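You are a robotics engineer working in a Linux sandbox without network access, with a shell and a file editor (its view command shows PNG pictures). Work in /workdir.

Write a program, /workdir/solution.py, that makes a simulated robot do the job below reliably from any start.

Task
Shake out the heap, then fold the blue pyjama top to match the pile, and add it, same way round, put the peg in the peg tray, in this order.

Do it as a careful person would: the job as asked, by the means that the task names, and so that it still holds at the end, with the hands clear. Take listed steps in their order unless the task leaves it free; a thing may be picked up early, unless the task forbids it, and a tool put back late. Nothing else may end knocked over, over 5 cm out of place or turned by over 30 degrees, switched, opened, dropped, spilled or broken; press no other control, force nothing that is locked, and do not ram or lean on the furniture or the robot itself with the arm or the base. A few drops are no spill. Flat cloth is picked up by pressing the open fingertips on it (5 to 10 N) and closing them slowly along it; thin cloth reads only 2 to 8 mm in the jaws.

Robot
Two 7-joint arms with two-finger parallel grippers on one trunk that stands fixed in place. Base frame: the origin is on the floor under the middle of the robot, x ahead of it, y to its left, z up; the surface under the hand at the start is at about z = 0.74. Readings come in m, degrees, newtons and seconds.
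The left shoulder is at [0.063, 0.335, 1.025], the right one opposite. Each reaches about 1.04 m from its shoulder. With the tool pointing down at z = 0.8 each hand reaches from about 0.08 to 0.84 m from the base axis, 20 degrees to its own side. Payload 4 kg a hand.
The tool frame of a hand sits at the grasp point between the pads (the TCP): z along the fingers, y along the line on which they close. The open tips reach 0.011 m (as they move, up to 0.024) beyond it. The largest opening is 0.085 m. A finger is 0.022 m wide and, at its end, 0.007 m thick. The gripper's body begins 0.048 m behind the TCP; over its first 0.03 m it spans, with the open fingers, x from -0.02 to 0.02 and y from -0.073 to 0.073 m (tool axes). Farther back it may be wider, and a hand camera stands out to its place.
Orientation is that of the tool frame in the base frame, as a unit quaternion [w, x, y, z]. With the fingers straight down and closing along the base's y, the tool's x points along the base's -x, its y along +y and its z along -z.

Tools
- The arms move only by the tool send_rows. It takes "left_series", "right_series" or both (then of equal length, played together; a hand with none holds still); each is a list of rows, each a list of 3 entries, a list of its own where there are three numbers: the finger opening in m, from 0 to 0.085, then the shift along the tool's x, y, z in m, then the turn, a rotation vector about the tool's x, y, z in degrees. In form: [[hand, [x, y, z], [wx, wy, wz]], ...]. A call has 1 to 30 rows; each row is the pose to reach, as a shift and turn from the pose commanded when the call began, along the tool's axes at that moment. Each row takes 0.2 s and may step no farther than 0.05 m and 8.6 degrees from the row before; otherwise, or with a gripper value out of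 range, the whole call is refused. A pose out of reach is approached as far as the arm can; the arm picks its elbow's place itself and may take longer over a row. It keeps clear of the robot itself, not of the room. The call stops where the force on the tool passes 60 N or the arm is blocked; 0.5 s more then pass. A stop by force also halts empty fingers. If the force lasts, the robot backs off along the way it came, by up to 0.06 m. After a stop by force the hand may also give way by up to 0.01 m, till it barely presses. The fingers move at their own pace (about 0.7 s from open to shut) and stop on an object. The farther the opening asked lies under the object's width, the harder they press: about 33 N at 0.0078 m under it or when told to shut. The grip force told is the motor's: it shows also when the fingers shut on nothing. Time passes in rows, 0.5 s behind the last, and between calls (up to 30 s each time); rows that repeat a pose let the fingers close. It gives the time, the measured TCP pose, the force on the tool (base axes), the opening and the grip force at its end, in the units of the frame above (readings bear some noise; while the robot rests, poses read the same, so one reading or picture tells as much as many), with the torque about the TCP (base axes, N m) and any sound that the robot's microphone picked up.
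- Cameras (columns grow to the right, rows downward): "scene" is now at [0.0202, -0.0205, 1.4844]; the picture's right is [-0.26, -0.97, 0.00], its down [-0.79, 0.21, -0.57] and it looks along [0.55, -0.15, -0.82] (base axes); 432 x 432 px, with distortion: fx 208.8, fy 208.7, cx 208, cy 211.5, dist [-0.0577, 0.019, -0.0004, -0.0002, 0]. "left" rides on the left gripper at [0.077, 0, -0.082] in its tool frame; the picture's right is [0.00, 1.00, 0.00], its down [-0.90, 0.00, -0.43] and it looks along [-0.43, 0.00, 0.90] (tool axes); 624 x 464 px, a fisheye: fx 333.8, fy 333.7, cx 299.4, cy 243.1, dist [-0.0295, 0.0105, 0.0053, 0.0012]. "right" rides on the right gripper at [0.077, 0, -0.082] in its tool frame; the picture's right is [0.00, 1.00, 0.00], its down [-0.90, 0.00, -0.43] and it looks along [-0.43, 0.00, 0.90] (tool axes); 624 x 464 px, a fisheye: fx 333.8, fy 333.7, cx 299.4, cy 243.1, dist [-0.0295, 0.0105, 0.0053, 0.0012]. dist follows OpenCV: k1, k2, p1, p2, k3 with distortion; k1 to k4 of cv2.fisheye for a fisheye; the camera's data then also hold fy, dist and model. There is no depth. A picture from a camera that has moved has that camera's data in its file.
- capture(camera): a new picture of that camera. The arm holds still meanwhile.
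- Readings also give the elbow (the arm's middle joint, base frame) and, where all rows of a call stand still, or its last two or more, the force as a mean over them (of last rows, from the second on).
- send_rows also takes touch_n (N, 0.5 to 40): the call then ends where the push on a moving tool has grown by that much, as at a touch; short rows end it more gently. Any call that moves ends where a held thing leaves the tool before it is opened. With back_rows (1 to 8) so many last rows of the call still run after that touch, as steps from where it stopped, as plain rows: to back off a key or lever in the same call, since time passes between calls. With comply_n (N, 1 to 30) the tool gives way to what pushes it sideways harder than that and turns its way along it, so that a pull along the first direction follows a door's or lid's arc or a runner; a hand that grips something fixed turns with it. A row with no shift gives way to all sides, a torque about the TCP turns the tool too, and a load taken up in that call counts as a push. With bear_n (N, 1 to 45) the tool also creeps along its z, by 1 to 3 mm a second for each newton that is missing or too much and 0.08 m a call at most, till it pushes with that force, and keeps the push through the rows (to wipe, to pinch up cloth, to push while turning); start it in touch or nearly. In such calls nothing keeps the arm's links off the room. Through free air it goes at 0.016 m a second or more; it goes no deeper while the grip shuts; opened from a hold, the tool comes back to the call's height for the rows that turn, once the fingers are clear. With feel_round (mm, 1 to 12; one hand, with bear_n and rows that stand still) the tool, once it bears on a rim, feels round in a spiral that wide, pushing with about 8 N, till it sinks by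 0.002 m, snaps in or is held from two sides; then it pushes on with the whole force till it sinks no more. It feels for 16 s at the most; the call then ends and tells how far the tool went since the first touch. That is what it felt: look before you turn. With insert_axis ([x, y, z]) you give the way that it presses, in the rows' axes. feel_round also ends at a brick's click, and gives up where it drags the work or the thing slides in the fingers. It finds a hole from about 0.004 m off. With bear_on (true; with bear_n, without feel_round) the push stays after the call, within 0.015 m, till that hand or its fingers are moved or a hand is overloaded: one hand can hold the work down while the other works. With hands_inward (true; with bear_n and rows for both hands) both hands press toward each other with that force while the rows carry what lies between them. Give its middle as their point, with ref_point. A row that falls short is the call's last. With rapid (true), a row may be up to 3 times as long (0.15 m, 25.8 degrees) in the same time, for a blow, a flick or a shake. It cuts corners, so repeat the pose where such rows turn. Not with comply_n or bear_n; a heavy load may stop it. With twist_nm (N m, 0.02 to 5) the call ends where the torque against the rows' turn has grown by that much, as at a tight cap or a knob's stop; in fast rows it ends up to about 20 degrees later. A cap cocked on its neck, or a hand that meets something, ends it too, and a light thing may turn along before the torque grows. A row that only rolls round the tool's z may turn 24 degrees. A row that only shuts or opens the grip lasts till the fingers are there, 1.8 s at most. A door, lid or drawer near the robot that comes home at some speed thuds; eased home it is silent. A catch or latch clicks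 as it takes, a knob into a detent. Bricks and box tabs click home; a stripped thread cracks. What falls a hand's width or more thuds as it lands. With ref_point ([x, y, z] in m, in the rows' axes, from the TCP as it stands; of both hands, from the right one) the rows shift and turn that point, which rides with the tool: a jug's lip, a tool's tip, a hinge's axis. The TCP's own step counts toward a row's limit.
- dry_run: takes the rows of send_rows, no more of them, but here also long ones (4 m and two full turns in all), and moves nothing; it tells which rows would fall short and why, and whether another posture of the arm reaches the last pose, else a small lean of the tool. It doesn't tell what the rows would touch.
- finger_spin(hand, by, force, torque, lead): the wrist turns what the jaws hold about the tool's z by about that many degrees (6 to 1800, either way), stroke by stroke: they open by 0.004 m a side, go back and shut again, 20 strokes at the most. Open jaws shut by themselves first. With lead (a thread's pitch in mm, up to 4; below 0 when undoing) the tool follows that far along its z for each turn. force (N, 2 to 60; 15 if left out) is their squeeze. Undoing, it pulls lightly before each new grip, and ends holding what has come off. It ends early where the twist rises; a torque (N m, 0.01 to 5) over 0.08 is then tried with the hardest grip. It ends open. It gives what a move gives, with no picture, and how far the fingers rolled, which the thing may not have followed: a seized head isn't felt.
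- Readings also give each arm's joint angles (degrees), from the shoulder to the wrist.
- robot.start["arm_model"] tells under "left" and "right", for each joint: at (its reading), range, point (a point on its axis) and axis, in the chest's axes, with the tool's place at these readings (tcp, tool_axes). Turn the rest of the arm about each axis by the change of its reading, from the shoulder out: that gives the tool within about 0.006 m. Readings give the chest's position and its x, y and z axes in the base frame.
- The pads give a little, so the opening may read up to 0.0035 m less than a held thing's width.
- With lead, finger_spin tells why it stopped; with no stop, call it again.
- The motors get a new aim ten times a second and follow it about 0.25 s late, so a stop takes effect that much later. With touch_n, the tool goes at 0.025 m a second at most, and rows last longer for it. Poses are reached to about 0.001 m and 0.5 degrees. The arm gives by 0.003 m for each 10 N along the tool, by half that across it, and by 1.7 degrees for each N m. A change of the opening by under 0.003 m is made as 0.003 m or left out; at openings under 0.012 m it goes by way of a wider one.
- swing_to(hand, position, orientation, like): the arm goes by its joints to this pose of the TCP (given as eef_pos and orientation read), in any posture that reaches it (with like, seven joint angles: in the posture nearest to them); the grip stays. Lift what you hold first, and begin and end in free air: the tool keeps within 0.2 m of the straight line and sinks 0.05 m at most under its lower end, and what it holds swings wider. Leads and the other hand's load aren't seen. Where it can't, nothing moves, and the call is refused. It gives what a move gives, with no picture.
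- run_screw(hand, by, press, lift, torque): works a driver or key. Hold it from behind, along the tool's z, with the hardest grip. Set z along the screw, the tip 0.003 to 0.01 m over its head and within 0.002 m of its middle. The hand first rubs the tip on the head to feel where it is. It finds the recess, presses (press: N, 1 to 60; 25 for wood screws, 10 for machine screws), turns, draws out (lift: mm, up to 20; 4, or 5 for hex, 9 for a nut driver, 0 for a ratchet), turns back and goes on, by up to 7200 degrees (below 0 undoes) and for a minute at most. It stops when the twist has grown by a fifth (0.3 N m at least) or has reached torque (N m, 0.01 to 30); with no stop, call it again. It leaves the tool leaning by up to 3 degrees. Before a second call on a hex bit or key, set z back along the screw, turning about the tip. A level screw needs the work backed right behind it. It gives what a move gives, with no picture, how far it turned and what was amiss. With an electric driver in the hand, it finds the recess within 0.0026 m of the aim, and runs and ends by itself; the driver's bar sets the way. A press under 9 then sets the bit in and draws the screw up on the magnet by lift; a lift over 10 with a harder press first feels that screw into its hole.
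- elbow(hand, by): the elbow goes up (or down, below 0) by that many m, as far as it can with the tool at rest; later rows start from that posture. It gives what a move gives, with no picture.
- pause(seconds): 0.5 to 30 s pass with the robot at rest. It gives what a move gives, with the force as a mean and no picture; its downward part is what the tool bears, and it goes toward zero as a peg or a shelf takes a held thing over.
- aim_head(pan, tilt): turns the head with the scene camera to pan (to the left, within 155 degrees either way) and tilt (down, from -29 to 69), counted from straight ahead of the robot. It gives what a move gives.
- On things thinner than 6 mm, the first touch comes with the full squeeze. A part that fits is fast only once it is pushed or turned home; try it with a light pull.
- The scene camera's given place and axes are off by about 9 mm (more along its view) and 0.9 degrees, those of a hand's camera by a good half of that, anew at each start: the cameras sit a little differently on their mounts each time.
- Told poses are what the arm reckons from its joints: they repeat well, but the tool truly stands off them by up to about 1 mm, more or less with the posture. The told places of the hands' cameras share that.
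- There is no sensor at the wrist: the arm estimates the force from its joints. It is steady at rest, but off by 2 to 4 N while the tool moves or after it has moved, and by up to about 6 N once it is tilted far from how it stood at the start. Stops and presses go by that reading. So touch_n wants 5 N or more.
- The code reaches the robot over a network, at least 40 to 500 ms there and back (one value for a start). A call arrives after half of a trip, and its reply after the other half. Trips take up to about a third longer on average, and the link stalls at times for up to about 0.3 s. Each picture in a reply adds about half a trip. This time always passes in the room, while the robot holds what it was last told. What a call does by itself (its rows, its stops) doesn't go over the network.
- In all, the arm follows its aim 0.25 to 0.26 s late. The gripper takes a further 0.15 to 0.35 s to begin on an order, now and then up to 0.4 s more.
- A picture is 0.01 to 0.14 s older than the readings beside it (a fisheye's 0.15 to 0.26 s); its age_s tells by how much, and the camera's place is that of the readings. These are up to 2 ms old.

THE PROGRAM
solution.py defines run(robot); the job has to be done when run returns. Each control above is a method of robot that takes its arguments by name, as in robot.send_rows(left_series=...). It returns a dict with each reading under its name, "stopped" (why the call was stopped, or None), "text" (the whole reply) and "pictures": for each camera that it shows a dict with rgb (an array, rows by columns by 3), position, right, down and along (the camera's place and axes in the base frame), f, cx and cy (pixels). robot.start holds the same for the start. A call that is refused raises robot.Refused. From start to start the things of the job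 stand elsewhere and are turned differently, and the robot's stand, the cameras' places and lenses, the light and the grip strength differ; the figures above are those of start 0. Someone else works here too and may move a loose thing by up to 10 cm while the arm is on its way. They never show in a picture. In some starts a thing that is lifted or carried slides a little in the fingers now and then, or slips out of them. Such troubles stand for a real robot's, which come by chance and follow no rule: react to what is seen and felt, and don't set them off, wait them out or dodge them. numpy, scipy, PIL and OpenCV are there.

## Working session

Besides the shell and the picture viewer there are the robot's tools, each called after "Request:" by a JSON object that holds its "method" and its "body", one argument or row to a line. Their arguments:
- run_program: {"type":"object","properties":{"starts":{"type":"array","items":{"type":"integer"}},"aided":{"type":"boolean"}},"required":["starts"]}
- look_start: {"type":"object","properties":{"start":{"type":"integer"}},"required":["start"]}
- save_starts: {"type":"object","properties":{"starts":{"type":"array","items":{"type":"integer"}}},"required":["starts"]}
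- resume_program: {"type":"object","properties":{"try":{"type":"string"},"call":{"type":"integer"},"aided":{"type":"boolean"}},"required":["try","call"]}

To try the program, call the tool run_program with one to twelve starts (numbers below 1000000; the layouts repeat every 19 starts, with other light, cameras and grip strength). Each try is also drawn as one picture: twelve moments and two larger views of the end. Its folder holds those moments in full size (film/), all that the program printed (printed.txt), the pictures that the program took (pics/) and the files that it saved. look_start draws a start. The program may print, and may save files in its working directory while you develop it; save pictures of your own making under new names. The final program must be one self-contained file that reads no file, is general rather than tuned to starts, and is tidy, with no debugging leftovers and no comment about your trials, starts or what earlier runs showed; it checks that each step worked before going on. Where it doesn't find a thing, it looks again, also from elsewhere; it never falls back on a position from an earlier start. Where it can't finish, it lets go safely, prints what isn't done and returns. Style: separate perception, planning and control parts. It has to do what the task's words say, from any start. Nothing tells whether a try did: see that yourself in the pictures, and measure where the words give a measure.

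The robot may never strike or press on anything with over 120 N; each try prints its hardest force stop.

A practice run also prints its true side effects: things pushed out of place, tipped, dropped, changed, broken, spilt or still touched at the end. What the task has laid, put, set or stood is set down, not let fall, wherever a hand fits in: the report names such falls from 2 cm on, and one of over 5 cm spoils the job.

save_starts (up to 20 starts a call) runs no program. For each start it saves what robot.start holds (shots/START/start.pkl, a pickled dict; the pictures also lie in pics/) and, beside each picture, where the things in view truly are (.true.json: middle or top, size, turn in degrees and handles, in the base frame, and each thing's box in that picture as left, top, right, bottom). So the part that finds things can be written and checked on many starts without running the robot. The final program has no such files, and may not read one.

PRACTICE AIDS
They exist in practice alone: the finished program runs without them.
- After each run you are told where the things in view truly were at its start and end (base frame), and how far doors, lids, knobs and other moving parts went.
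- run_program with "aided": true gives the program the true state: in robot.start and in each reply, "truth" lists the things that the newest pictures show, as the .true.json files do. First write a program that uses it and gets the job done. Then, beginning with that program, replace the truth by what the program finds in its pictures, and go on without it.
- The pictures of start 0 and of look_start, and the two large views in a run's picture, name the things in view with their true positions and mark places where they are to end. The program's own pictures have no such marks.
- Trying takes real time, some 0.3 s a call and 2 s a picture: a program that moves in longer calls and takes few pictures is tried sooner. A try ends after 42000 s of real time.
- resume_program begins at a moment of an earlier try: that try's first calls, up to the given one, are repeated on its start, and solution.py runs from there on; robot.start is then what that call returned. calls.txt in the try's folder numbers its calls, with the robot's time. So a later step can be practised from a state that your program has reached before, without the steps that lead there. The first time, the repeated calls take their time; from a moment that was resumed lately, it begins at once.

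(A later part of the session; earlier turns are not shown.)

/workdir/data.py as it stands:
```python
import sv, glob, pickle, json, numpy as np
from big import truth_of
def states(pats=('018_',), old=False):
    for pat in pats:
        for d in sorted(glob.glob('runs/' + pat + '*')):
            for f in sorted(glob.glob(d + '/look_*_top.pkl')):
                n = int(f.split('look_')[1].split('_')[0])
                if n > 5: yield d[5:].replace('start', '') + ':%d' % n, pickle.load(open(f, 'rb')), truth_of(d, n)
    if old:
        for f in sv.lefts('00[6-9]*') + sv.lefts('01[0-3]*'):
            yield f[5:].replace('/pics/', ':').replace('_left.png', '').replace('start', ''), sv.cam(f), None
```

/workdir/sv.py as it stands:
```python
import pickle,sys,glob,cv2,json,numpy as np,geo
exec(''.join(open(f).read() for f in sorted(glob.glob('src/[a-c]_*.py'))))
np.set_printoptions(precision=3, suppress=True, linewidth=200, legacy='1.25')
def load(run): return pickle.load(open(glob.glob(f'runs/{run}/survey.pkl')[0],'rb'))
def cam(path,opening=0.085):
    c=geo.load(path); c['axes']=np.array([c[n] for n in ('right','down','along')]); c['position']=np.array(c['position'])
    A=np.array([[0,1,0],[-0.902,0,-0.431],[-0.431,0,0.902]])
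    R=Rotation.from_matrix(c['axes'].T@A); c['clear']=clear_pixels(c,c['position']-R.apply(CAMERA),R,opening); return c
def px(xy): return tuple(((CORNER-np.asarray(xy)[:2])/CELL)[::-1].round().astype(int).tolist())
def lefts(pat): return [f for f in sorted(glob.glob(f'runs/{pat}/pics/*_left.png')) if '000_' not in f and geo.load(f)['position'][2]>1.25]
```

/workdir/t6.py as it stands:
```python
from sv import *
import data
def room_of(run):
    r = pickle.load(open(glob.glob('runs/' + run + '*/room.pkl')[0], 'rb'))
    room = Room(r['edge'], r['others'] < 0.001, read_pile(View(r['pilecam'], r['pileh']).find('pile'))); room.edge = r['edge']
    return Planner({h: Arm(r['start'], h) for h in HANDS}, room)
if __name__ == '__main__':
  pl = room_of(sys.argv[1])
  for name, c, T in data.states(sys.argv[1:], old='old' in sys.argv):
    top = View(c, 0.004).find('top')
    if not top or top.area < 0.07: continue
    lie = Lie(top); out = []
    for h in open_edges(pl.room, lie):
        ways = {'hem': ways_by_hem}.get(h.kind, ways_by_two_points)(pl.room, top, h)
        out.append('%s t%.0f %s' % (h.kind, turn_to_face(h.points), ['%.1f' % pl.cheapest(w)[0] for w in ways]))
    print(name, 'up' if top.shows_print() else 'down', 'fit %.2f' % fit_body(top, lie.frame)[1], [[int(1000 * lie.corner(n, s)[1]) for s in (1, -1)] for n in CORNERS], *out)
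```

```bash
cd /workdir && cat src/d_control.py src/devlog.py; cat t9.py t17.py big2.py
```

```text
# --------------------------------------------------------------------------------------- control

class Hands:
    """Moves the hands through poses of the base frame and takes their cameras' pictures."""

    def __init__(self, robot):
        self.robot, self.reading = robot, robot.start
        self.arms = {hand: Arm(robot.start, hand) for hand in HANDS}
        self.aim = {hand: self.measured(hand) for hand in HANDS}
        self.opening = {hand: min(self.width(hand), OPEN) for hand in HANDS}
        self.mount_error = {hand: np.zeros(6) for hand in HANDS}

    def call(self, tool, **arguments):
        try:
            reply = getattr(self.robot, tool)(**arguments)
        except self.robot.Refused as refusal:
            raise Failed(f'{tool} was refused: {refusal}') from None
        self.reading = {**self.reading, **reply}
        return reply

    def measured(self, hand):
        return (np.array(self.reading[hand + '_eef_pos']),
                Rotation.from_quat(np.roll(self.reading[hand + '_orientation'], -1)))

    def fingertips(self, hand):
        position, rotation = self.measured(hand)
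        return position + TIP * rotation.apply(UP)

    def width(self, hand):
        return self.reading[hand + '_gripper_width']

    def holds(self, hand):
        return self.opening[hand] == 0 and 0.001 < self.width(hand) < 0.028

    def is_at(self, hand, pose, near=0.003, turned=1.0):
        position, rotation = self.measured(hand)
        return length(position - pose[0]) < near and np.degrees((rotation.inv() * pose[1]).magnitude()) < turned

    def picture(self, hand):
        camera = dict(self.call('capture', camera=hand)['pictures'][hand])
        camera['position'] = np.array(camera['position'])
        camera['axes'] = np.array([camera[name] for name in ('right', 'down', 'along')])
        camera['clear'] = clear_pixels(camera, *self.measured(hand), self.width(hand))
        return remounted(camera, self.mount_error[hand])

    def swing(self, hand, pose, posture=None):
        """Take an empty hand through free air to a pose."""
        position, rotation = pose
        if posture is None:
            if self.is_at(hand, pose):
                return
            posture = self.arms[hand].posture(position[None], Rotation.concatenate([rotation]), np.array([10.0]))[0]
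        self.call('swing_to', hand=hand, position=position.tolist(),
                  orientation=np.roll(rotation.as_quat(), 1).tolist(), like=posture.tolist())
        self.aim[hand] = self.measured(hand)
        if not self.is_at(hand, pose, 0.01, 3):
            raise Failed(f'the {hand} arm was stopped on its way')

    def rest_pose(self, hand):
        return self.arms[hand].vantage(np.array([0.42, 0.4 * SIDE[hand]]), 0.5, pitch=10)

    def go(self, goals):
        """Swing the hands to (pose, posture) goals; a hand without one rests at its side. If one is in the way, it gives room."""
        rests = [(hand, (self.rest_pose(hand), None)) for hand in HANDS]
        idle = [rest for rest in rests if rest[0] not in goals]
        busy = sorted(goals.items(), key=lambda goal: -goal[1][0][0][0])
        orders = [idle + busy, busy[::-1] + idle, rests + busy, rests[::-1] + busy[::-1]]
        for order in orders:
            try:
                for hand, goal in order:
                    self.swing(hand, *goal)
                return
            except Failed:
                if order is orders[-1]:
                    raise

    def look_from(self, hand, pose):
        self.go({hand: (pose, None)})
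        self.set_opening({hand: OPEN})
        return self.picture(hand)

    def send(self, rows, **options):
        """Play rows of (position, rotation, opening) per hand. Returns whether they ran to their end."""
        for first in range(0, len(next(iter(rows.values()))), 30):
            parts = {hand: series[first:first + 30] for hand, series in rows.items()}
            arguments = {}
            for hand, part in parts.items():
                origin, back = self.aim[hand][0], self.aim[hand][1].inv()
                arguments[hand + '_series'] = [
                    [float(opening), back.apply(position - origin).tolist(), (back * rotation).as_rotvec(degrees=True).tolist()]
                    for position, rotation, opening in part]
            stopped = self.call('send_rows', **arguments, **options)['stopped']
            arrived = not stopped
            for hand, part in parts.items():
                position, rotation, self.opening[hand] = part[-1]
                if 'bear_n' in options and not stopped:
                    push = rotation.apply(UP)
                    self.aim[hand] = position + push * ((self.measured(hand)[0] - position) @ push + 0.002), rotation
                else:
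                    arrived &= self.is_at(hand, part[-1], 0.025, 12)
                    self.aim[hand] = (position, rotation) if self.is_at(hand, part[-1]) and not stopped else self.measured(hand)
            if not arrived:
                return False
        return True

    def move(self, poses, step=0.045, opening=None, **options):
        """Take hands together in straight lines through their lists of poses."""
        rows = {hand: [] for hand in poses}
        last = {hand: self.aim[hand] for hand in poses}
        for goals in zip(*poses.values()):
            legs = {hand: (goal[0] - last[hand][0], (last[hand][1].inv() * goal[1]).as_rotvec())
                    for hand, goal in zip(poses, goals)}
            count = max(int(max(length(shift) / step, np.degrees(length(turn)) / 8)) + 1 for shift, turn in legs.values())
            for hand, (shift, turn) in legs.items():
                rows[hand] += [(last[hand][0] + shift * t, last[hand][1] * Rotation.from_rotvec(turn * t),
                                self.opening[hand] if opening is None else opening) for t in np.arange(1, count + 1) / count]
            last = dict(zip(poses, goals))
        return self.send(rows, **options)

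    def shift(self, shifts, **options):
        return self.move({hand: [(self.aim[hand][0] + by, self.aim[hand][1])] for hand, by in shifts.items()}, **options)

    def set_opening(self, openings):
        rows = {hand: [(*self.aim[hand], opening)] for hand, opening in openings.items() if abs(opening - self.opening[hand]) > 0.002}
        if rows:
            self.send(rows)

    def reach(self, routes, opening):
        self.set_opening(dict.fromkeys(routes, opening))
        self.go({hand: (route.poses[0], route.posture) for hand, route in routes.items()})

    def pinch(self, poses, opening):
        """Press the open fingertips on the cloth and close them slowly along it."""
        self.set_opening(dict.fromkeys(poses, opening))
        if not self.move({hand: [pose] for hand, pose in poses.items()}, step=0.03):
            raise Failed('a hand was stopped on its way down to the cloth')
        self.send({hand: [(*self.aim[hand], opening * share) for share in (1, 1, 0.75, 0.5, 0.25, 0)] for hand in poses}, bear_n=7)

    def pick_up(self, routes, opening, step=0.045):
        """Pinch the cloth and begin to carry it. Where a hand has no hold, the cloth is put back and pinched anew."""
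        self.reach(routes, opening)
        for wider in (0, 0.007, 0.014):
            self.pinch({hand: route.poses[1] for hand, route in routes.items() if not self.holds(hand)}, opening + wider)
            if all(map(self.holds, routes)):
                with suppress(Failed):
                    return self.carry(routes, 2, 3, step)
                self.move({hand: [(route.poses[1][0] + 0.01 * UP, route.poses[1][1])] for hand, route in routes.items()}, step)
            if all(map(self.holds, routes)):
                break
            self.shift({hand: 0.025 * UP for hand in routes if not self.holds(hand)})
        raise Failed('the cloth could not be picked up')

    def carry(self, routes, first, last=-1, step=0.045):
        """Follow a part of the routes with a load."""
        arrived = self.move({hand: route.poses[first:last] for hand, route in routes.items()}, step)
        self.check_hold(routes)
        if not arrived:
            raise Failed('the hands were stopped with their load')

    def check_hold(self, hands):
        for hand in hands:
            if not self.holds(hand):
                raise Failed(f'the {hand} hand lost its hold')

    def shake(self, hands, stroke):
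        self.send({hand: [(self.aim[hand][0] + np.multiply(stroke, out), self.aim[hand][1], 0) for out in (1, 1, 0, 0) * 2]
                   for hand in hands}, rapid=True)
        self.check_hold(hands)

    def stretch(self, routes, index):
        """Part the hands toward a pose of their routes till the cloth is taut. Gives routes that keep that gap."""
        self.move({hand: [route.poses[index]] for hand, route in routes.items()}, step=0.005, touch_n=5)
        self.check_hold(routes)
        return {hand: route._replace(poses=[(position + self.aim[hand][0] - route.poses[index][0], rotation)
                                            for position, rotation in route.poses]) for hand, route in routes.items()}

    def release(self, routes, opening=0.032, stroke=None):
        """Open, stroke the cloth's edge flat if asked, draw the fingers back along their length and rise."""
        self.set_opening(dict.fromkeys(routes, opening))
        if stroke is not None:
            self.shift(dict.fromkeys(routes, np.r_[stroke, 0]), step=0.015)
        self.move({hand: [(self.aim[hand][0] - 0.035 * self.aim[hand][1].apply(UP), self.aim[hand][1]), route.poses[-1]]
                   for hand, route in routes.items()})

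    def fold_over(self, routes, direction, opening):
        """Take an edge of the cloth and lay it over."""
        self.pick_up(routes, opening, step=0.025)
        self.carry(routes, 3, step=0.03)
        self.release(routes, 0.022, 0.012 * unit(direction))

    def raise_hand(self, hand, height):
        """Bring the fingertips straight up to a height, if they are lower."""
        rise = TABLE_Z + height - self.fingertips(hand)[2]
        if rise > 0.005:
            self.shift({hand: rise * UP})

    def lower_to(self, hand, tip):
        """Bring the fingertips to a point, with the fingers as upright as they reach."""
        rotation = fingers_down([heading(self.aim[hand][1].apply([0, 1, 0])) - 90])
        rotation = self.arms[hand].within_reach(tip, rotation)[0]
        return tip - TIP * rotation.apply(UP), rotation




# ======== development only ========
import time, json, pickle, traceback
LOG = open('log.txt', 'w')
np.set_printoptions(precision=3, suppress=True, linewidth=200, legacy='1.25')
def log(*a): print(*a, file=LOG, flush=True)
DEV = dict(calls=0, truth={}, n=0)
def _brief(r):
    out = ['t=%.1f' % r['time_s']]
    for h in HANDS:
        out.append('%s p%s f%s w%.4f q%s' % (h[0].upper(), np.round(r[h+'_eef_pos'], 3).tolist(), r[h+'_contact_force'], r[h+'_gripper_width'], np.round(r[h+'_joint angles']).astype(int).tolist()))
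    out += [l for l in r['text'].split('\n') if not l.startswith(('time_s', 'left_', 'right_', 'chest', 'head pan')) and 'allow a turn' not in l]
    if r['stopped']: out.append('STOPPED')
    return ' | '.join(out).replace(', ', ',')
_call = Hands.call
def _logged(self, tool, **kw):
    t = time.time()
    try: r = _call(self, tool, **kw)
    except Failed as e: log('REFUSED', tool, kw.get('hand'), kw.get('position'), e); raise
    DEV['calls'] += 1
    if tool == 'capture':
        DEV['truth'] = {x['name']: x for x in r.get('truth') or [] if 'centre' in x}
        log('#%d cap %s' % (DEV['calls'], kw['camera']), json.dumps({k: v for k, v in DEV['truth'].get('blue pyjama top', {}).items() if k in ('top_z', 'own_corners', 'lies_open', 'neck')}))
    else:
        name = tool if tool != 'send_rows' else 'rows%d' % len(kw.get('left_series', kw.get('right_series'))) + ''.join(' ' + k for k in kw if 'series' not in k)
        log('#%d %s %.0fs' % (DEV['calls'], name, time.time() - t), _brief(r))
    return r
Hands.call = _logged

_finit = Failed.__init__
def _failed(self, *a):
    log('FAILED:', *a); Exception.__init__(self, *a)
Failed.__init__ = _failed
_cheapest = Planner.cheapest
def _cheap(self, ways):
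    c, r = _cheapest(self, ways)
    log('   plan', list(ways), 'cost %.2f' % c)
    return c, r
Planner.cheapest = _cheap
def _px(xy): return tuple(int(round(v)) for v in ((CORNER - np.asarray(xy)[:2]) / CELL)[::-1])
def _save():
    if DEV.get('img') is not None: cv2.imwrite(DEV['imgname'], DEV['img'][..., ::-1])
_find = Job.find
def _found(self, name, *a, **k):
    p = _find(self, name, *a, **k)
    DEV['n'] += 1
    img = p.view.rgb.copy(); img[~p.view.seen] //= 3
    DEV['img'], DEV['imgname'], DEV['patch'] = img, 'look_%02d_%s.jpg' % (DEV['n'], name), p
    cv2.putText(img, '%d #%d %s' % (DEV['n'], DEV['calls'], name), (5, 20), 0, 0.6, (255, 255, 0), 2)
    pickle.dump(p.view.camera, open('look_%02d_%s.pkl' % (DEV['n'], name), 'wb'))
    fr, size = p.rectangle()
    log('LOOK', DEV['n'], name, 'mid', p.middle, 'area %.4f' % p.area, 'whole', p.whole, 'rect', size, '%.1f' % fr.angle, 'print', p.shows_print() if name == 'top' else '')
    _save()
    return p
Job.find = _found
_pinch = Hands.pick_up
def _pinched(self, routes, opening, **kw):
    img = DEV['img']
    for h, r in routes.items():
        col = (255, 0, 0) if h == 'left' else (0, 255, 0)
        pts = [p + TIP * q.apply(UP) for p, q in r.poses[1:-1]]
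        cv2.circle(img, _px(pts[0]), 5, col, 2)
        for a, b in zip(pts, pts[1:]): cv2.line(img, _px(a), _px(b), col, 1)
        log('   route', h, [np.round(p, 3).tolist() for p in pts], 'tilts', [int(np.degrees(np.arccos(-q.apply(UP)[2].clip(-1, 1)))) for p, q in r.poses])
    _save()
    return _pinch(self, routes, opening, **kw)
Hands.pick_up = _pinched
def _traced(cls, name):
    f = getattr(cls, name)
    def g(self, *a, **k):
        label = a[0] if name == 'shake_out' else name
        log('=== %s (after call %d, t=%.0f)' % (label, DEV['calls'], self.hands.reading['time_s']))
        if DEV.get('img') is not None and name not in ('let_go',):
            cv2.putText(DEV['img'], label, (5, 45), 0, 0.6, (255, 255, 0), 2); _save()
        return f(self, *a, **k)
    setattr(cls, name, g)
for _n in ('survey', 'let_go', 'shake_out', 'fold', 'add_to_pile', 'move_peg'): _traced(Job, _n)
_survey = Job.survey
def _surveyed(self):
    _survey(self)
    r = self.room
    edge = r.lane.origin[0] - 0.1 * abs(unit(r.lane.angle)[1])
    log('ROOM edge %.3f lane %.2f %d pile' % (edge, r.lane.origin[1], r.lane.angle), r.pile.frame.origin, '%.1f' % r.pile.frame.angle, r.pile.size, '%.3f' % r.pile.height, 'err', self.hands.mount_error)
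    pickle.dump(dict(mount=self.hands.mount_error, edge=edge, others=r.others, pilecam=r.pile.patch.view.camera, pileh=r.pile.patch.view.height, start={k: self.hands.robot.start[k] for k in ('arm_model', 'chest position', 'chest axes')}), open('room.pkl', 'wb'))
Job.survey = _surveyed
_fit_body = fit_body
def fit_body(top, guess, folded=0):
    fr, fit = _fit_body(top, guess, folded)
    log('   fit', fr.origin, '%.1f' % fr.angle, 'fit %.2f' % fit)
    return fr, fit
_linit = Lie.__init__
def _lie(self, top):
    _linit(self, top)
    if top.area > 0.07 and DEV.get('img') is not None:
        for line, side in product(CUT.values(), (1, -1)):
            for p in self.frame.world(spaced(line, 0.012) * (1, side)): cv2.circle(DEV['img'], _px(p), 1, (90, 0, 90), -1)
        _save()
Lie.__init__ = _lie
SHAKES = 14
FOLDS = 4
PATIENCE = 1000
"""t9.py RUN:n ... or prefixes: neatness of packets on the pile"""
from sv import *
import t6,re,os
items=[]
for a in sys.argv[1:]:
    if ':' in a: items.append(a.split(':')); continue
    for d in sorted(glob.glob('runs/'+a+'*')):
        on=False
        for l in open(d+'/log.txt'):
            if l.startswith('==='): on='add_to_pile' in l
            m=re.match(r'LOOK (\d+) top',l)
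            if on and m: items.append((os.path.basename(d),m.group(1)))
for run,n in items:
    rr=run if os.path.exists(f'runs/{run}/room.pkl') else '019_start1'
    pile=t6.room_of(rr).room.pile
    ps=[f for f in sorted(glob.glob(f'runs/{run}/look_*_pile.pkl')) if int(f.split('look_')[1].split('_')[0])<int(n)]
    if ps: pile=read_pile(View(pickle.load(open(ps[-1],'rb')),pile.patch.view.height).find('pile'))
    top=View(pickle.load(open(f'runs/{run}/look_{int(n):02d}_top.pkl','rb')),pile.height+0.008).find('top')
    frame,size=top.rectangle(pile.frame.angle); (u,w),dk=neckline(top,frame,size)
    sides = np.abs([top.span(frame, 0, x) for x in np.linspace(-0.4, 0.35, 16) * size[0]])
    e=pile.frame.local(top.outline); e=np.r_[e.min(0)+pile.size/2,e.max(0)-pile.size/2]
    print(f'{run}:{n}',size,'turn %.0f'%(frame.angle-pile.frame.angle),'fill %.2f'%(top.area/size.prod()),'bulge',(sides-np.median(sides,0)).max(0),'neck depth %.3f w %.3f dark %.3f'%(size[0]/2-u,w,dk),'edges',(e*1000).round().astype(int),is_neat(top,pile))
os.system('python3 big2.py '+' '.join(f'{r}:{n}:0.065' for r,n in items[-12:]))
"""packets on the table: size, fill, bulge"""
from sv import *
import t6,re,os
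items=[]
for a in sys.argv[1:]:
    for d in sorted(glob.glob('runs/'+a+'*')):
        k=None
        for l in open(d+'/log.txt'):
            if l.startswith('==='): k=0 if l.startswith('=== fold') else None
            m=re.match(r'LOOK (\d+) top',l)
            if k is not None and m:
                k+=1
                if k==3: items.append((os.path.basename(d),m.group(1)))
for run,n in items:
    room=t6.room_of(run if os.path.exists(f'runs/{run}/room.pkl') else '019_start1').room; pile=room.pile
    top=View(pickle.load(open(f'runs/{run}/look_{int(n):02d}_top.pkl','rb')),0.015).find('top')
    frame,size=top.rectangle(180)
    sides = np.abs([top.span(frame, 0, x) for x in np.linspace(-0.4, 0.35, 16) * size[0]])
    print(f'{run}:{n}',size,'diff',size-pile.size,'fill %.2f'%(top.area/size.prod()),'bulge',(sides-np.median(sides,0)).max(0),is_square(top,180,pile.size-0.011))
os.system('python3 big2.py '+' '.join(f'{r}:{n}:0.015' for r,n in items[-12:]))
"""big2.py RUN:n[:h] ...: enlarged looks -> view/a.png"""
import sys, glob, cv2, numpy as np, pickle, sv
from big import fine, truth_of
ims = []
for a in sys.argv[1:]:
    run, n, *h = a.split(':'); n = int(n); h = float(h[0]) if h else 0.006
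    d = glob.glob('runs/' + run)[0]
    cam = pickle.load(open(glob.glob(d + '/look_%02d_*.pkl' % n)[0], 'rb'))
    p = sv.View(cam, h).find('top'); mid = (p.outline.min(0) + p.outline.max(0)) / 2
    cell = 0.001 if p.area > 0.045 else 0.0006
    im = np.ascontiguousarray(fine(cam, mid, cell, h=h)[..., ::-1]); im = np.clip((im.astype(float) - 40) * 1.35, 0, 255).astype(np.uint8)
    t = truth_of(d, n)
    if t:
        for c, name in zip(t['own_corners'] + [t['neck']], ['H', 'H', 's', 's', 'n']):
            q = tuple(int(v) for v in (260 - (np.array(c[:2]) - mid) / cell)[::-1]); cv2.circle(im, q, 3, (0, 0, 255), -1); cv2.putText(im, '%s%d' % (name, round((c[2] - 0.74) * 1000)), (q[0] + 4, q[1] - 4), 0, 0.45, (0, 0, 200), 1)
    cv2.putText(im, a, (5, 20), 0, 0.7, (0, 0, 255), 2); ims.append(im)
while len(ims) % 3 and len(ims) > 3: ims.append(ims[0] * 0)
cv2.imwrite('view/a.png', np.vstack([np.hstack(ims[i:i + 3]) for i in range(0, len(ims), 3)]))
```

```bash
cd /workdir && python3 t17.py 028 && python3 t9.py 028 && python3 big2.py 028_start54:11:0.015 028_start56:14:0.015 028_start63:11:0.015 028_start54:13:0.065 028_start56:16:0.065 028_start63:13:0.065  028_start66:12:0.015 028_start66:21:0.015 028_start69:13:0.015 028_start66:14:0.065 028_start66:23:0.065 028_start69:15:0.065
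```

```text
028_start52:12 [0.214 0.167] diff [-0.015 -0.022] fill 0.93 bulge [0.001 0.001] True
028_start54:11 [0.224 0.173] diff [-0.002 -0.015] fill 0.89 bulge [0.002 0.004] True
028_start54:22 [0.217 0.163] diff [-0.009 -0.025] fill 0.93 bulge [0.001 0.001] True
028_start55:12 [0.219 0.176] diff [-0.009 -0.014] fill 0.90 bulge [0.006 0.001] True
028_start56:14 [0.224 0.186] diff [-0.003 -0.003] fill 0.88 bulge [0.002 0.003] True
028_start56:30 [0.214 0.169] diff [-0.012 -0.019] fill 0.92 bulge [0.001 0.002] True
028_start58:11 [0.215 0.173] diff [-0.019 -0.022] fill 0.93 bulge [0.002 0.001] True
028_start59:13 [0.223 0.187] diff [-0.006 -0.003] fill 0.87 bulge [0.001 0.009] True
028_start61:11 [0.216 0.175] diff [-0.01  -0.014] fill 0.92 bulge [0.002 0.001] True
028_start62:12 [0.214 0.166] diff [-0.014 -0.023] fill 0.94 bulge [0.001 0.002] True
028_start63:11 [0.215 0.174] diff [-0.013 -0.016] fill 0.93 bulge [0.001 0.001] True
028_start66:12 [0.218 0.161] diff [-0.008 -0.028] fill 0.93 bulge [0.004 0.001] True
028_start66:21 [0.214 0.169] diff [-0.013 -0.019] fill 0.91 bulge [0.001 0.005] True
028_start68:15 [0.217 0.165] diff [-0.011 -0.024] fill 0.92 bulge [0.002 0.002] True
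028_start69:13 [0.221 0.179] diff [-0.007 -0.011] fill 0.90 bulge [0.001 0.003] True
028_start69:22 [0.212 0.18 ] diff [-0.016 -0.01 ] fill 0.88 bulge [0.004 0.001] True
028_start52:14 [0.231 0.182] turn 1 fill 0.88 bulge [0.004 0.008] neck depth 0.051 w 0.006 dark 0.057 edges [-1 11  0  2] True
028_start54:13 [0.245 0.207] turn -13 fill 0.82 bulge [0.001 0.016] neck depth 0.057 w -0.030 dark 0.057 edges [-13 -24  12  -1] False
028_start54:24 [0.234 0.184] turn 0 fill 0.89 bulge [0.005 0.006] neck depth 0.047 w -0.002 dark 0.065 edges [-5  7  1  1] True
028_start55:14 [0.238 0.192] turn 1 fill 0.89 bulge [0.005 0.005] neck depth 0.059 w 0.000 dark 0.053 edges [-2  3  7  5] True
028_start56:16 [0.231 0.229] turn -11 fill 0.82 bulge [0.006 0.023] neck depth 0.063 w -0.008 dark 0.031 edges [-12 -27   2  10] False
028_start56:32 [0.226 0.185] turn 5 fill 0.91 bulge [0.003 0.007] neck depth 0.053 w -0.002 dark 0.033 edges [ 1 11  2 12] True
028_start58:13 [0.234 0.187] turn 1 fill 0.91 bulge [0.002 0.003] neck depth 0.049 w 0.004 dark 0.055 edges [ 1  7  2 -3] True
028_start59:15 [0.227 0.212] turn -1 fill 0.85 bulge [0.009 0.008] neck depth 0.039 w -0.012 dark 0.059 edges [-12  -6 -15  13] True
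028_start61:13 [0.247 0.196] turn -2 fill 0.88 bulge [0.006 0.004] neck depth 0.065 w -0.002 dark 0.043 edges [-3 -9 13 -2] True
028_start62:14 [0.231 0.18 ] turn 6 fill 0.91 bulge [0.003 0.001] neck depth 0.057 w 0.010 dark 0.060 edges [ 2 17  8 12] True
028_start63:13 [0.234 0.199] turn -2 fill 0.86 bulge [0.004 0.016] neck depth 0.039 w 0.002 dark 0.053 edges [0 1 5 9] False
028_start66:14 [0.247 0.158] turn 1 fill 0.85 bulge [0.002 0.004] neck depth 0.063 w -0.028 dark 0.040 edges [-16  20   3 -13] False
028_start66:23 [0.237 0.169] turn -2 fill 0.84 bulge [0.004 0.005] neck depth 0.055 w -0.002 dark 0.031 edges [-10  10   0 -11] False
028_start68:17 [0.227 0.171] turn -5 fill 0.88 bulge [0.004 0.005] neck depth 0.047 w -0.010 dark 0.062 edges [ -2   2  -1 -15] True
028_start69:15 [0.242 0.198] turn -5 fill 0.86 bulge [0.005 0.01 ] neck depth 0.039 w -0.016 dark 0.035 edges [-5 -4  8  3] False
028_start69:24 [0.225 0.212] turn -5 fill 0.84 bulge [0.006 0.014] neck depth 0.047 w -0.014 dark 0.045 edges [ -2 -11  -2  12] False
```

View /workdir/view/a.png

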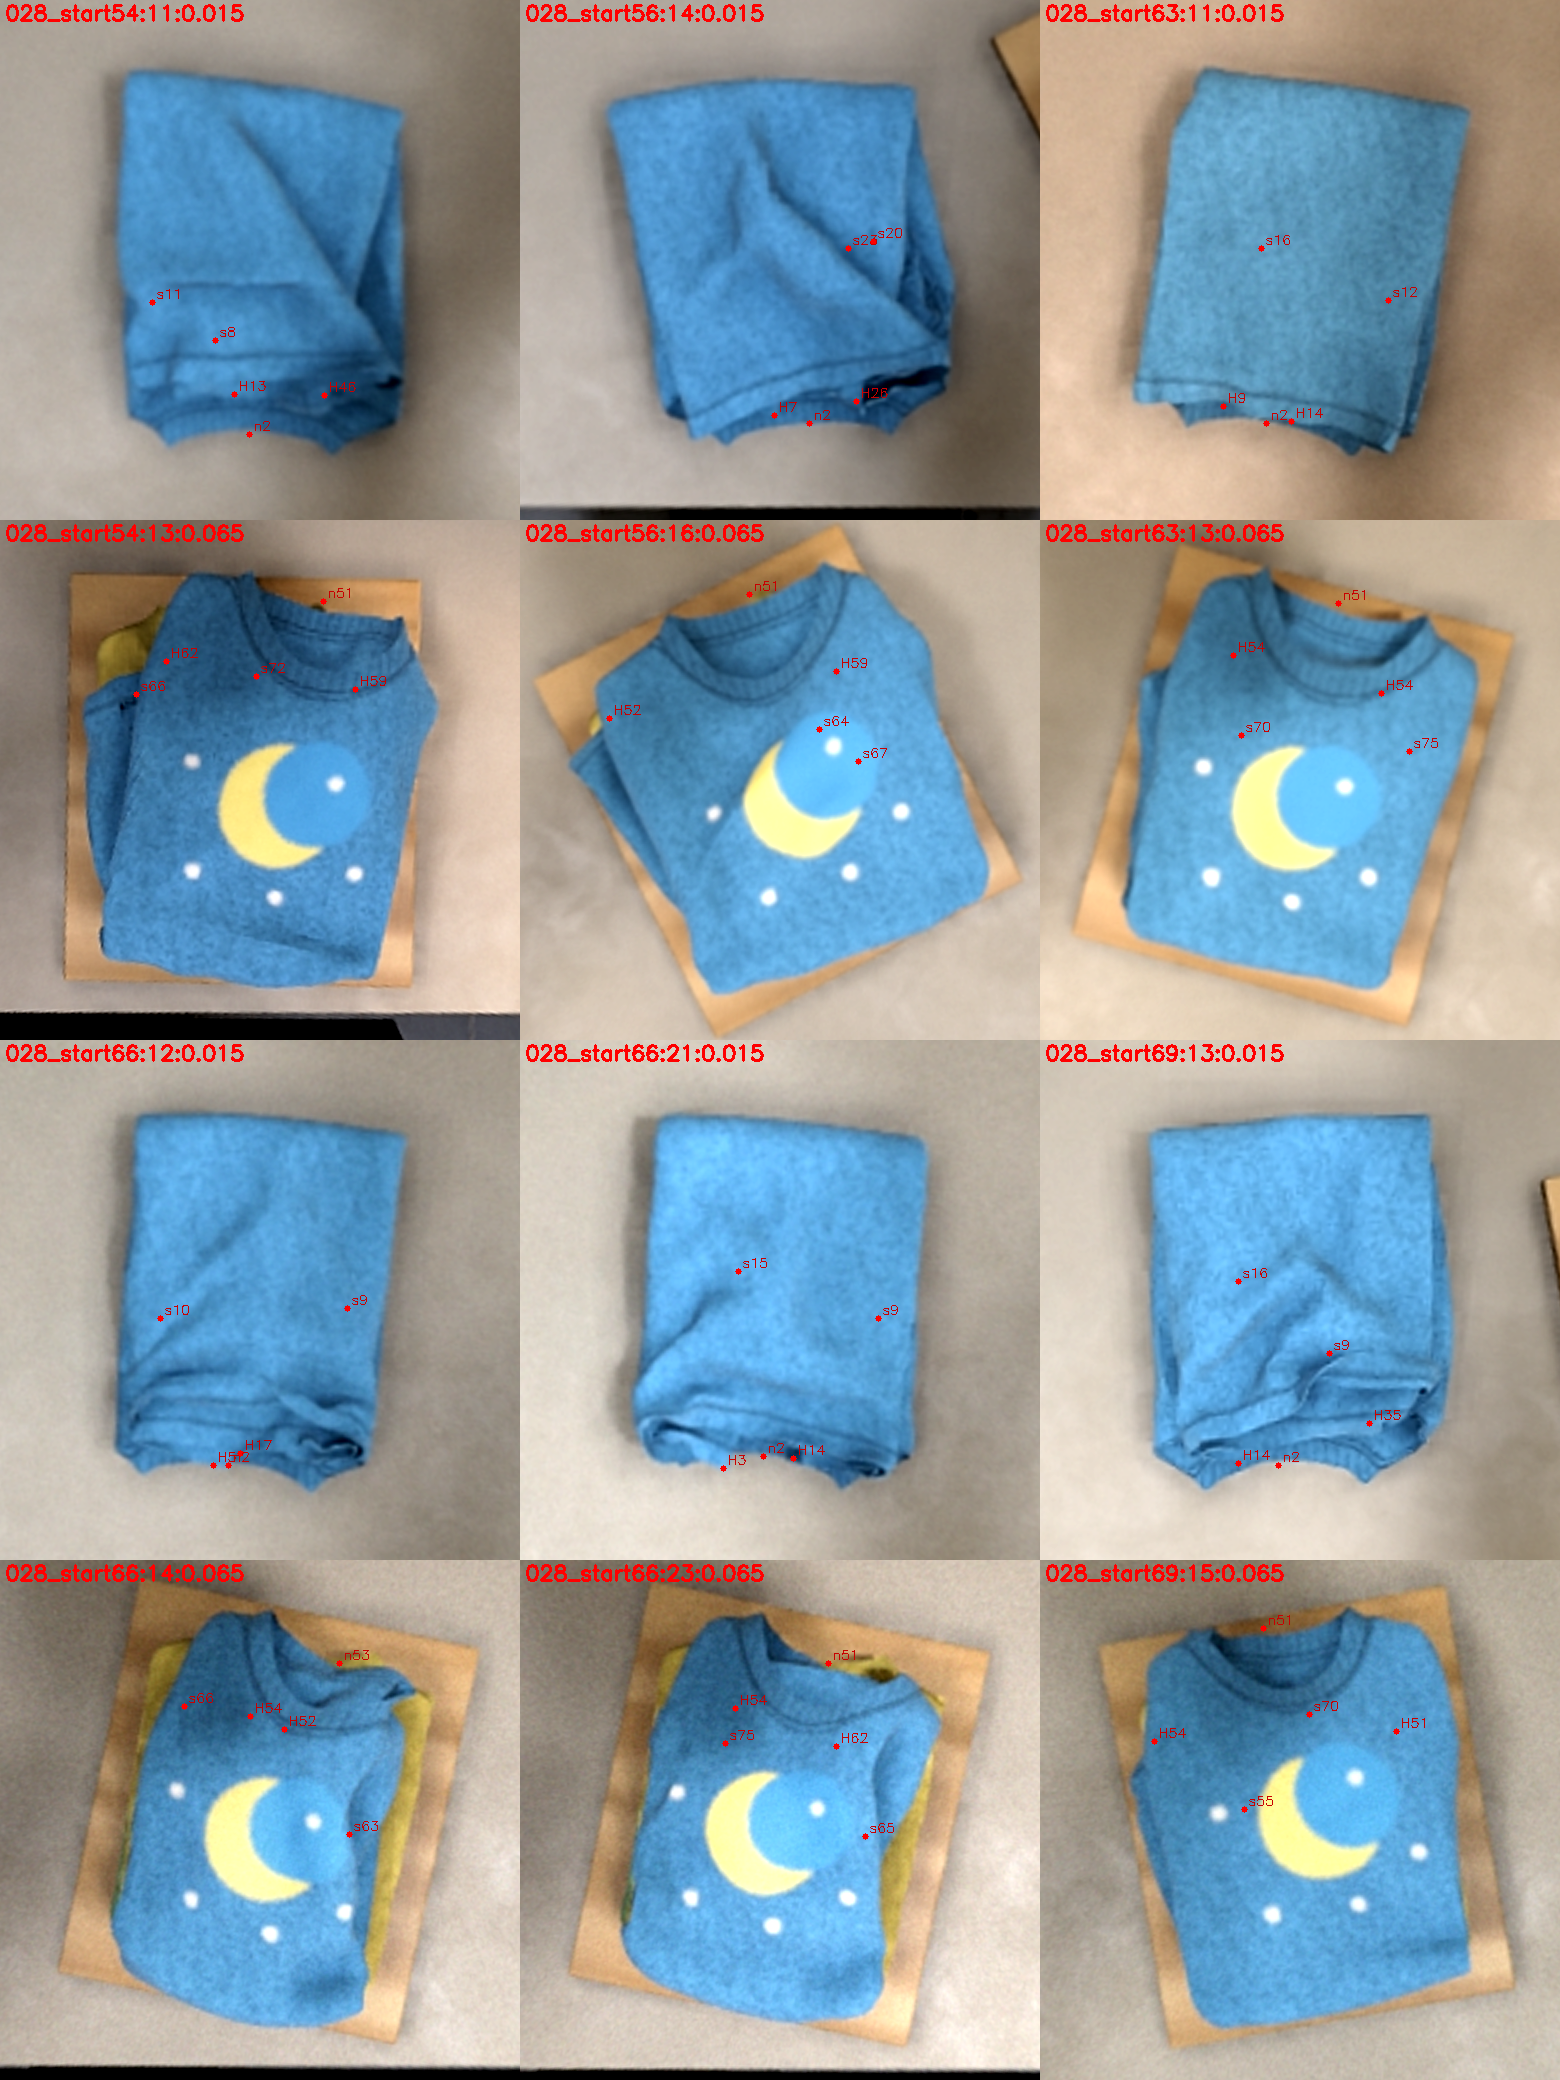

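```bash
cd /workdir && cat big.py sv.py t6.py | head -90; ls runs | tr '\n' ' '
```

```text
"""big.py RUN n n n...: enlarged looks with truth corners -> view/a.png"""
import sys, glob, cv2, numpy as np, pickle, re, json
import sv
def truth_of(d, n):
    last = None
    for l in open(d + '/log.txt'):
        if ' cap ' in l and '{' in l: last = json.loads(l[l.index('{'):])
        if l.startswith('LOOK %d ' % n): return last
def fine(cam, mid, cell=0.001, size=520, h=0.008):
    xy = mid + (size / 2 - np.indices((size, size)).transpose(1, 2, 0)) * cell
    px = sv.project(cam, np.dstack([xy, np.full((size, size), 0.74 + h)])).astype(np.float32)
    return cv2.remap(cam['rgb'], px, None, cv2.INTER_CUBIC)
if __name__ == '__main__':
    d = glob.glob('runs/' + sys.argv[1] + '*')[0]; ims = []
    for n in map(int, sys.argv[2:]):
        cam = pickle.load(open(glob.glob(d + '/look_%02d_*.pkl' % n)[0], 'rb'))
        p = sv.View(cam, 0.004).find('top'); mid = (p.outline.min(0) + p.outline.max(0)) / 2
        im = np.ascontiguousarray(fine(cam, mid)[..., ::-1]); im = np.clip((im.astype(float) - 40) * 1.35, 0, 255).astype(np.uint8)
        t = truth_of(d, n)
        if t:
            for c, name in zip(t['own_corners'] + [t['neck']], ['H', 'H', 's', 's', 'n']):
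                q = tuple(int(v) for v in (260 - (np.array(c[:2]) - mid) / 0.001)[::-1]); cv2.circle(im, q, 3, (0, 0, 255), -1); cv2.putText(im, '%s%d' % (name, round((c[2] - 0.74) * 1000)), (q[0] + 4, q[1] - 4), 0, 0.45, (0, 0, 200), 1)
        cv2.putText(im, str(n), (5, 20), 0, 0.7, (0, 0, 255), 2); ims.append(im)
    while len(ims) % 3: ims.append(ims[0] * 0)
    cv2.imwrite('view/a.png', np.vstack([np.hstack(ims[i:i + 3]) for i in range(0, len(ims), 3)]))
import pickle,sys,glob,cv2,json,numpy as np,geo
exec(''.join(open(f).read() for f in sorted(glob.glob('src/[a-c]_*.py'))))
np.set_printoptions(precision=3, suppress=True, linewidth=200, legacy='1.25')
def load(run): return pickle.load(open(glob.glob(f'runs/{run}/survey.pkl')[0],'rb'))
def cam(path,opening=0.085):
    c=geo.load(path); c['axes']=np.array([c[n] for n in ('right','down','along')]); c['position']=np.array(c['position'])
    A=np.array([[0,1,0],[-0.902,0,-0.431],[-0.431,0,0.902]])
    R=Rotation.from_matrix(c['axes'].T@A); c['clear']=clear_pixels(c,c['position']-R.apply(CAMERA),R,opening); return c
def px(xy): return tuple(((CORNER-np.asarray(xy)[:2])/CELL)[::-1].round().astype(int).tolist())
def lefts(pat): return [f for f in sorted(glob.glob(f'runs/{pat}/pics/*_left.png')) if '000_' not in f and geo.load(f)['position'][2]>1.25]
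from sv import *
import data
def room_of(run):
    r = pickle.load(open(glob.glob('runs/' + run + '*/room.pkl')[0], 'rb'))
    room = Room(r['edge'], r['others'] < 0.001, read_pile(View(r['pilecam'], r['pileh']).find('pile'))); room.edge = r['edge']
    return Planner({h: Arm(r['start'], h) for h in HANDS}, room)
if __name__ == '__main__':
  pl = room_of(sys.argv[1])
  for name, c, T in data.states(sys.argv[1:], old='old' in sys.argv):
    top = View(c, 0.004).find('top')
    if not top or top.area < 0.07: continue
    lie = Lie(top); out = []
    for h in open_edges(pl.room, lie):
        ways = {'hem': ways_by_hem}.get(h.kind, ways_by_two_points)(pl.room, top, h)
        out.append('%s t%.0f %s' % (h.kind, turn_to_face(h.points), ['%.1f' % pl.cheapest(w)[0] for w in ways]))
    print(name, 'up' if top.shows_print() else 'down', 'fit %.2f' % fit_body(top, lie.frame)[1], [[int(1000 * lie.corner(n, s)[1]) for s in (1, -1)] for n in CORNERS], *out)
003_start0 004_start0 004_start1 004_start4 005_start1 006_start0 006_start1 006_start13 006_start17 006_start5 006_start7 007_start0 008_start5 009_start0 010_start0 011_start0 012_start0 013_start0 015_start15 016_start0 016_start1 016_start11 016_start17 016_start18 016_start4 016_start6 016_start9 017_start1 017_start11 017_start17 017_start19 017_start23 017_start28 017_start37 017_start6 018_start0 019_start1 019_start4 019_start5 020_start1 021_start1 022_start1 023_start1 024_start1 025_start24 025_start30 025_start34 025_start42 026_start1 027_start38 027_start40 027_start41 027_start44 027_start45 027_start46 027_start47 027_start48 027_start50 027_start51 028_start52 028_start54 028_start55 028_start56 028_start58 028_start59 028_start61 028_start62 028_start63 028_start66 028_start68 028_start69 
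```

```bash
cd /workdir && sed -n '/=== add_to_pile/,/LOOK 13/p' runs/028_start63/log.txt | cut -c1-330; grep -n "" runs/028_start63/calls.txt | sed -n 1,5p | cut -c1-200; nproc; free -g
```

```text
=== add_to_pile (after call 134, t=499)
   plan ['left', 'right'] cost 0.10
   route left [[0.537, 0.108, 0.757], [0.487, 0.116, 0.862], [0.418, 0.126, 1.037], [0.584, -0.262, 1.04], [0.559, -0.256, 0.968], [0.471, -0.234, 0.902], [0.411, -0.219, 0.839], [0.381, -0.211, 0.807]] tilts [11, 11, 11, 11, 35, 25, 19, 25, 32, 32]
   route right [[0.52, -0.005, 0.755], [0.471, 0.002, 0.86], [0.402, 0.013, 1.035], [0.557, -0.374, 1.035], [0.532, -0.367, 0.965], [0.444, -0.345, 0.9], [0.384, -0.33, 0.837], [0.355, -0.323, 0.806]] tilts [0, 0, 0, 0, 0, 7, 15, 11, 8, 24]
#135 rows1 2s t=502.0 | L p[0.437,0.46,1.146] f[0.3,-2.5,1.7] w0.0402 q[-43,9,-15,80,-12,87,119] | R p[0.485,-0.369,1.101] f[1.0,0.3,1.8] w0.0402 q[-36,4,-21,97,-16,64,113]
#136 swing_to 8s t=513.8 | L p[0.537,0.113,0.95] f[0.0,1.6,-1.0] w0.0402 q[16,32,-2,82,-12,65,-94] | R p[0.485,-0.369,1.101] f[0.2,0.3,1.5] w0.0402 q[-36,4,-21,97,-16,64,113]
#137 swing_to 9s t=527.3 | L p[0.537,0.113,0.951] f[0.7,1.1,-1.2] w0.0402 q[16,32,-2,82,-12,65,-94] | R p[0.52,-0.006,0.948] f[0.0,-1.9,0.9] w0.0402 q[36,39,3,69,-2,72,-132]
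#138 rows6 8s t=529.4 | L p[0.538,0.114,0.781] f[-1.2,-0.4,0.4] w0.0402 q[14,46,-5,92,-13,41,-89] | R p[0.52,-0.006,0.78] f[-0.8,-2.5,0.5] w0.0402 q[36,50,2,80,-2,50,-133]
#139 rows6 bear_n 229s t=538.5 | L p[0.538,0.111,0.773] f[-2.8,0.0,6.8] w0.0062 q[15,47,-4,92,-13,40,-89] | R p[0.522,-0.005,0.772] f[-1.5,-1.6,7.2] w0.0047 q[36,51,2,80,-2,49,-133]
#140 rows5 51s t=540.9 | L p[0.489,0.12,0.884] f[-2.4,0.4,-0.7] w0.0051 q[16,31,-3,98,-13,50,-92] | R p[0.471,0.002,0.882] f[0.4,-1.0,-0.3] w0.0043 q[41,38,3,83,-2,59,-136]
#141 rows25 100s t=546.9 | L p[0.578,-0.25,1.056] f[-2.0,0.7,-1.7] w0.0051 q[41,46,-6,46,-10,56,-114] | R p[0.555,-0.374,1.057] f[0.8,-0.7,1.2] w0.0043 q[3,26,13,71,-6,84,-94]
#142 rows13 63s t=550.5 | L p[0.374,-0.204,0.828] f[1.8,0.6,-0.3] w0.0051 q[82,43,23,102,7,9,-149] | R p[0.352,-0.319,0.829] f[2.0,-0.9,3.7] w0.0043 q[23,21,15,134,8,25,-118]
#143 rows1 29s t=552.2 | L p[0.373,-0.204,0.826] f[1.0,1.3,-0.5] w0.0320 q[82,43,23,102,7,9,-148] | R p[0.352,-0.319,0.829] f[0.1,-0.9,0.9] w0.0324 q[23,21,15,134,7,25,-118]
#144 rows2 18s t=553.6 | L p[0.358,-0.201,0.827] f[-0.4,0.9,-0.4] w0.0320 q[85,43,25,104,7,9,-150] | R p[0.337,-0.315,0.828] f[1.5,-1.6,1.5] w0.0324 q[25,20,16,136,8,24,-119]
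#145 rows5 14s t=555.7 | L p[0.372,-0.203,0.997] f[0.1,-1.2,-1.4] w0.0320 q[83,27,23,91,7,35,-142] | R p[0.344,-0.319,0.997] f[-1.1,-2.0,0.5] w0.0324 q[32,-15,11,134,26,44,-140]
#146 swing_to 10s t=569.9 | L p[0.437,0.46,1.146] f[1.8,-0.7,-1.8] w0.0320 q[-44,9,-16,80,-12,87,119] | R p[0.344,-0.319,0.996] f[-1.2,-2.2,0.7] w0.0324 q[32,-15,11,134,26,44,-140]
#147 swing_to 9s t=583.8 | L p[0.437,0.46,1.146] f[0.1,-0.1,-2.2] w0.0320 q[-44,9,-16,80,-12,87,119] | R p[0.484,-0.368,1.1] f[-0.9,0.7,1.5] w0.0324 q[-28,4,-12,97,-17,64,114]
#148 rows1 1s t=585.7 | L p[0.437,0.46,1.146] f[-0.1,0.0,-2.4] w0.0320 q[-44,9,-16,80,-12,87,119] | R p[0.484,-0.368,1.1] f[-0.7,0.0,1.0] w0.0850 q[-28,4,-12,97,-17,64,114]
#149 cap right {"top_z": 0.829, "own_corners": [[0.529, -0.253, 0.794], [0.506, -0.342, 0.794], [0.471, -0.359, 0.815], [0.481, -0.258, 0.81]], "lies_open": 0.28, "neck": [0.56, -0.316, 0.791]}
LOOK 13 top mid [ 0.453 -0.288] area 0.0400 whole True rect [0.234 0.199] 164.1 print True
1:1 4.5 s swing_to
2:2 18.8 s swing_to
3:3 19.2 s capture
4:4 21.9 s swing_to
5:5 22.3 s capture
2
               total        used        free      shared  buff/cache   available
Mem:               3           0           3           0           0           3
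Swap:              0           0           0
```

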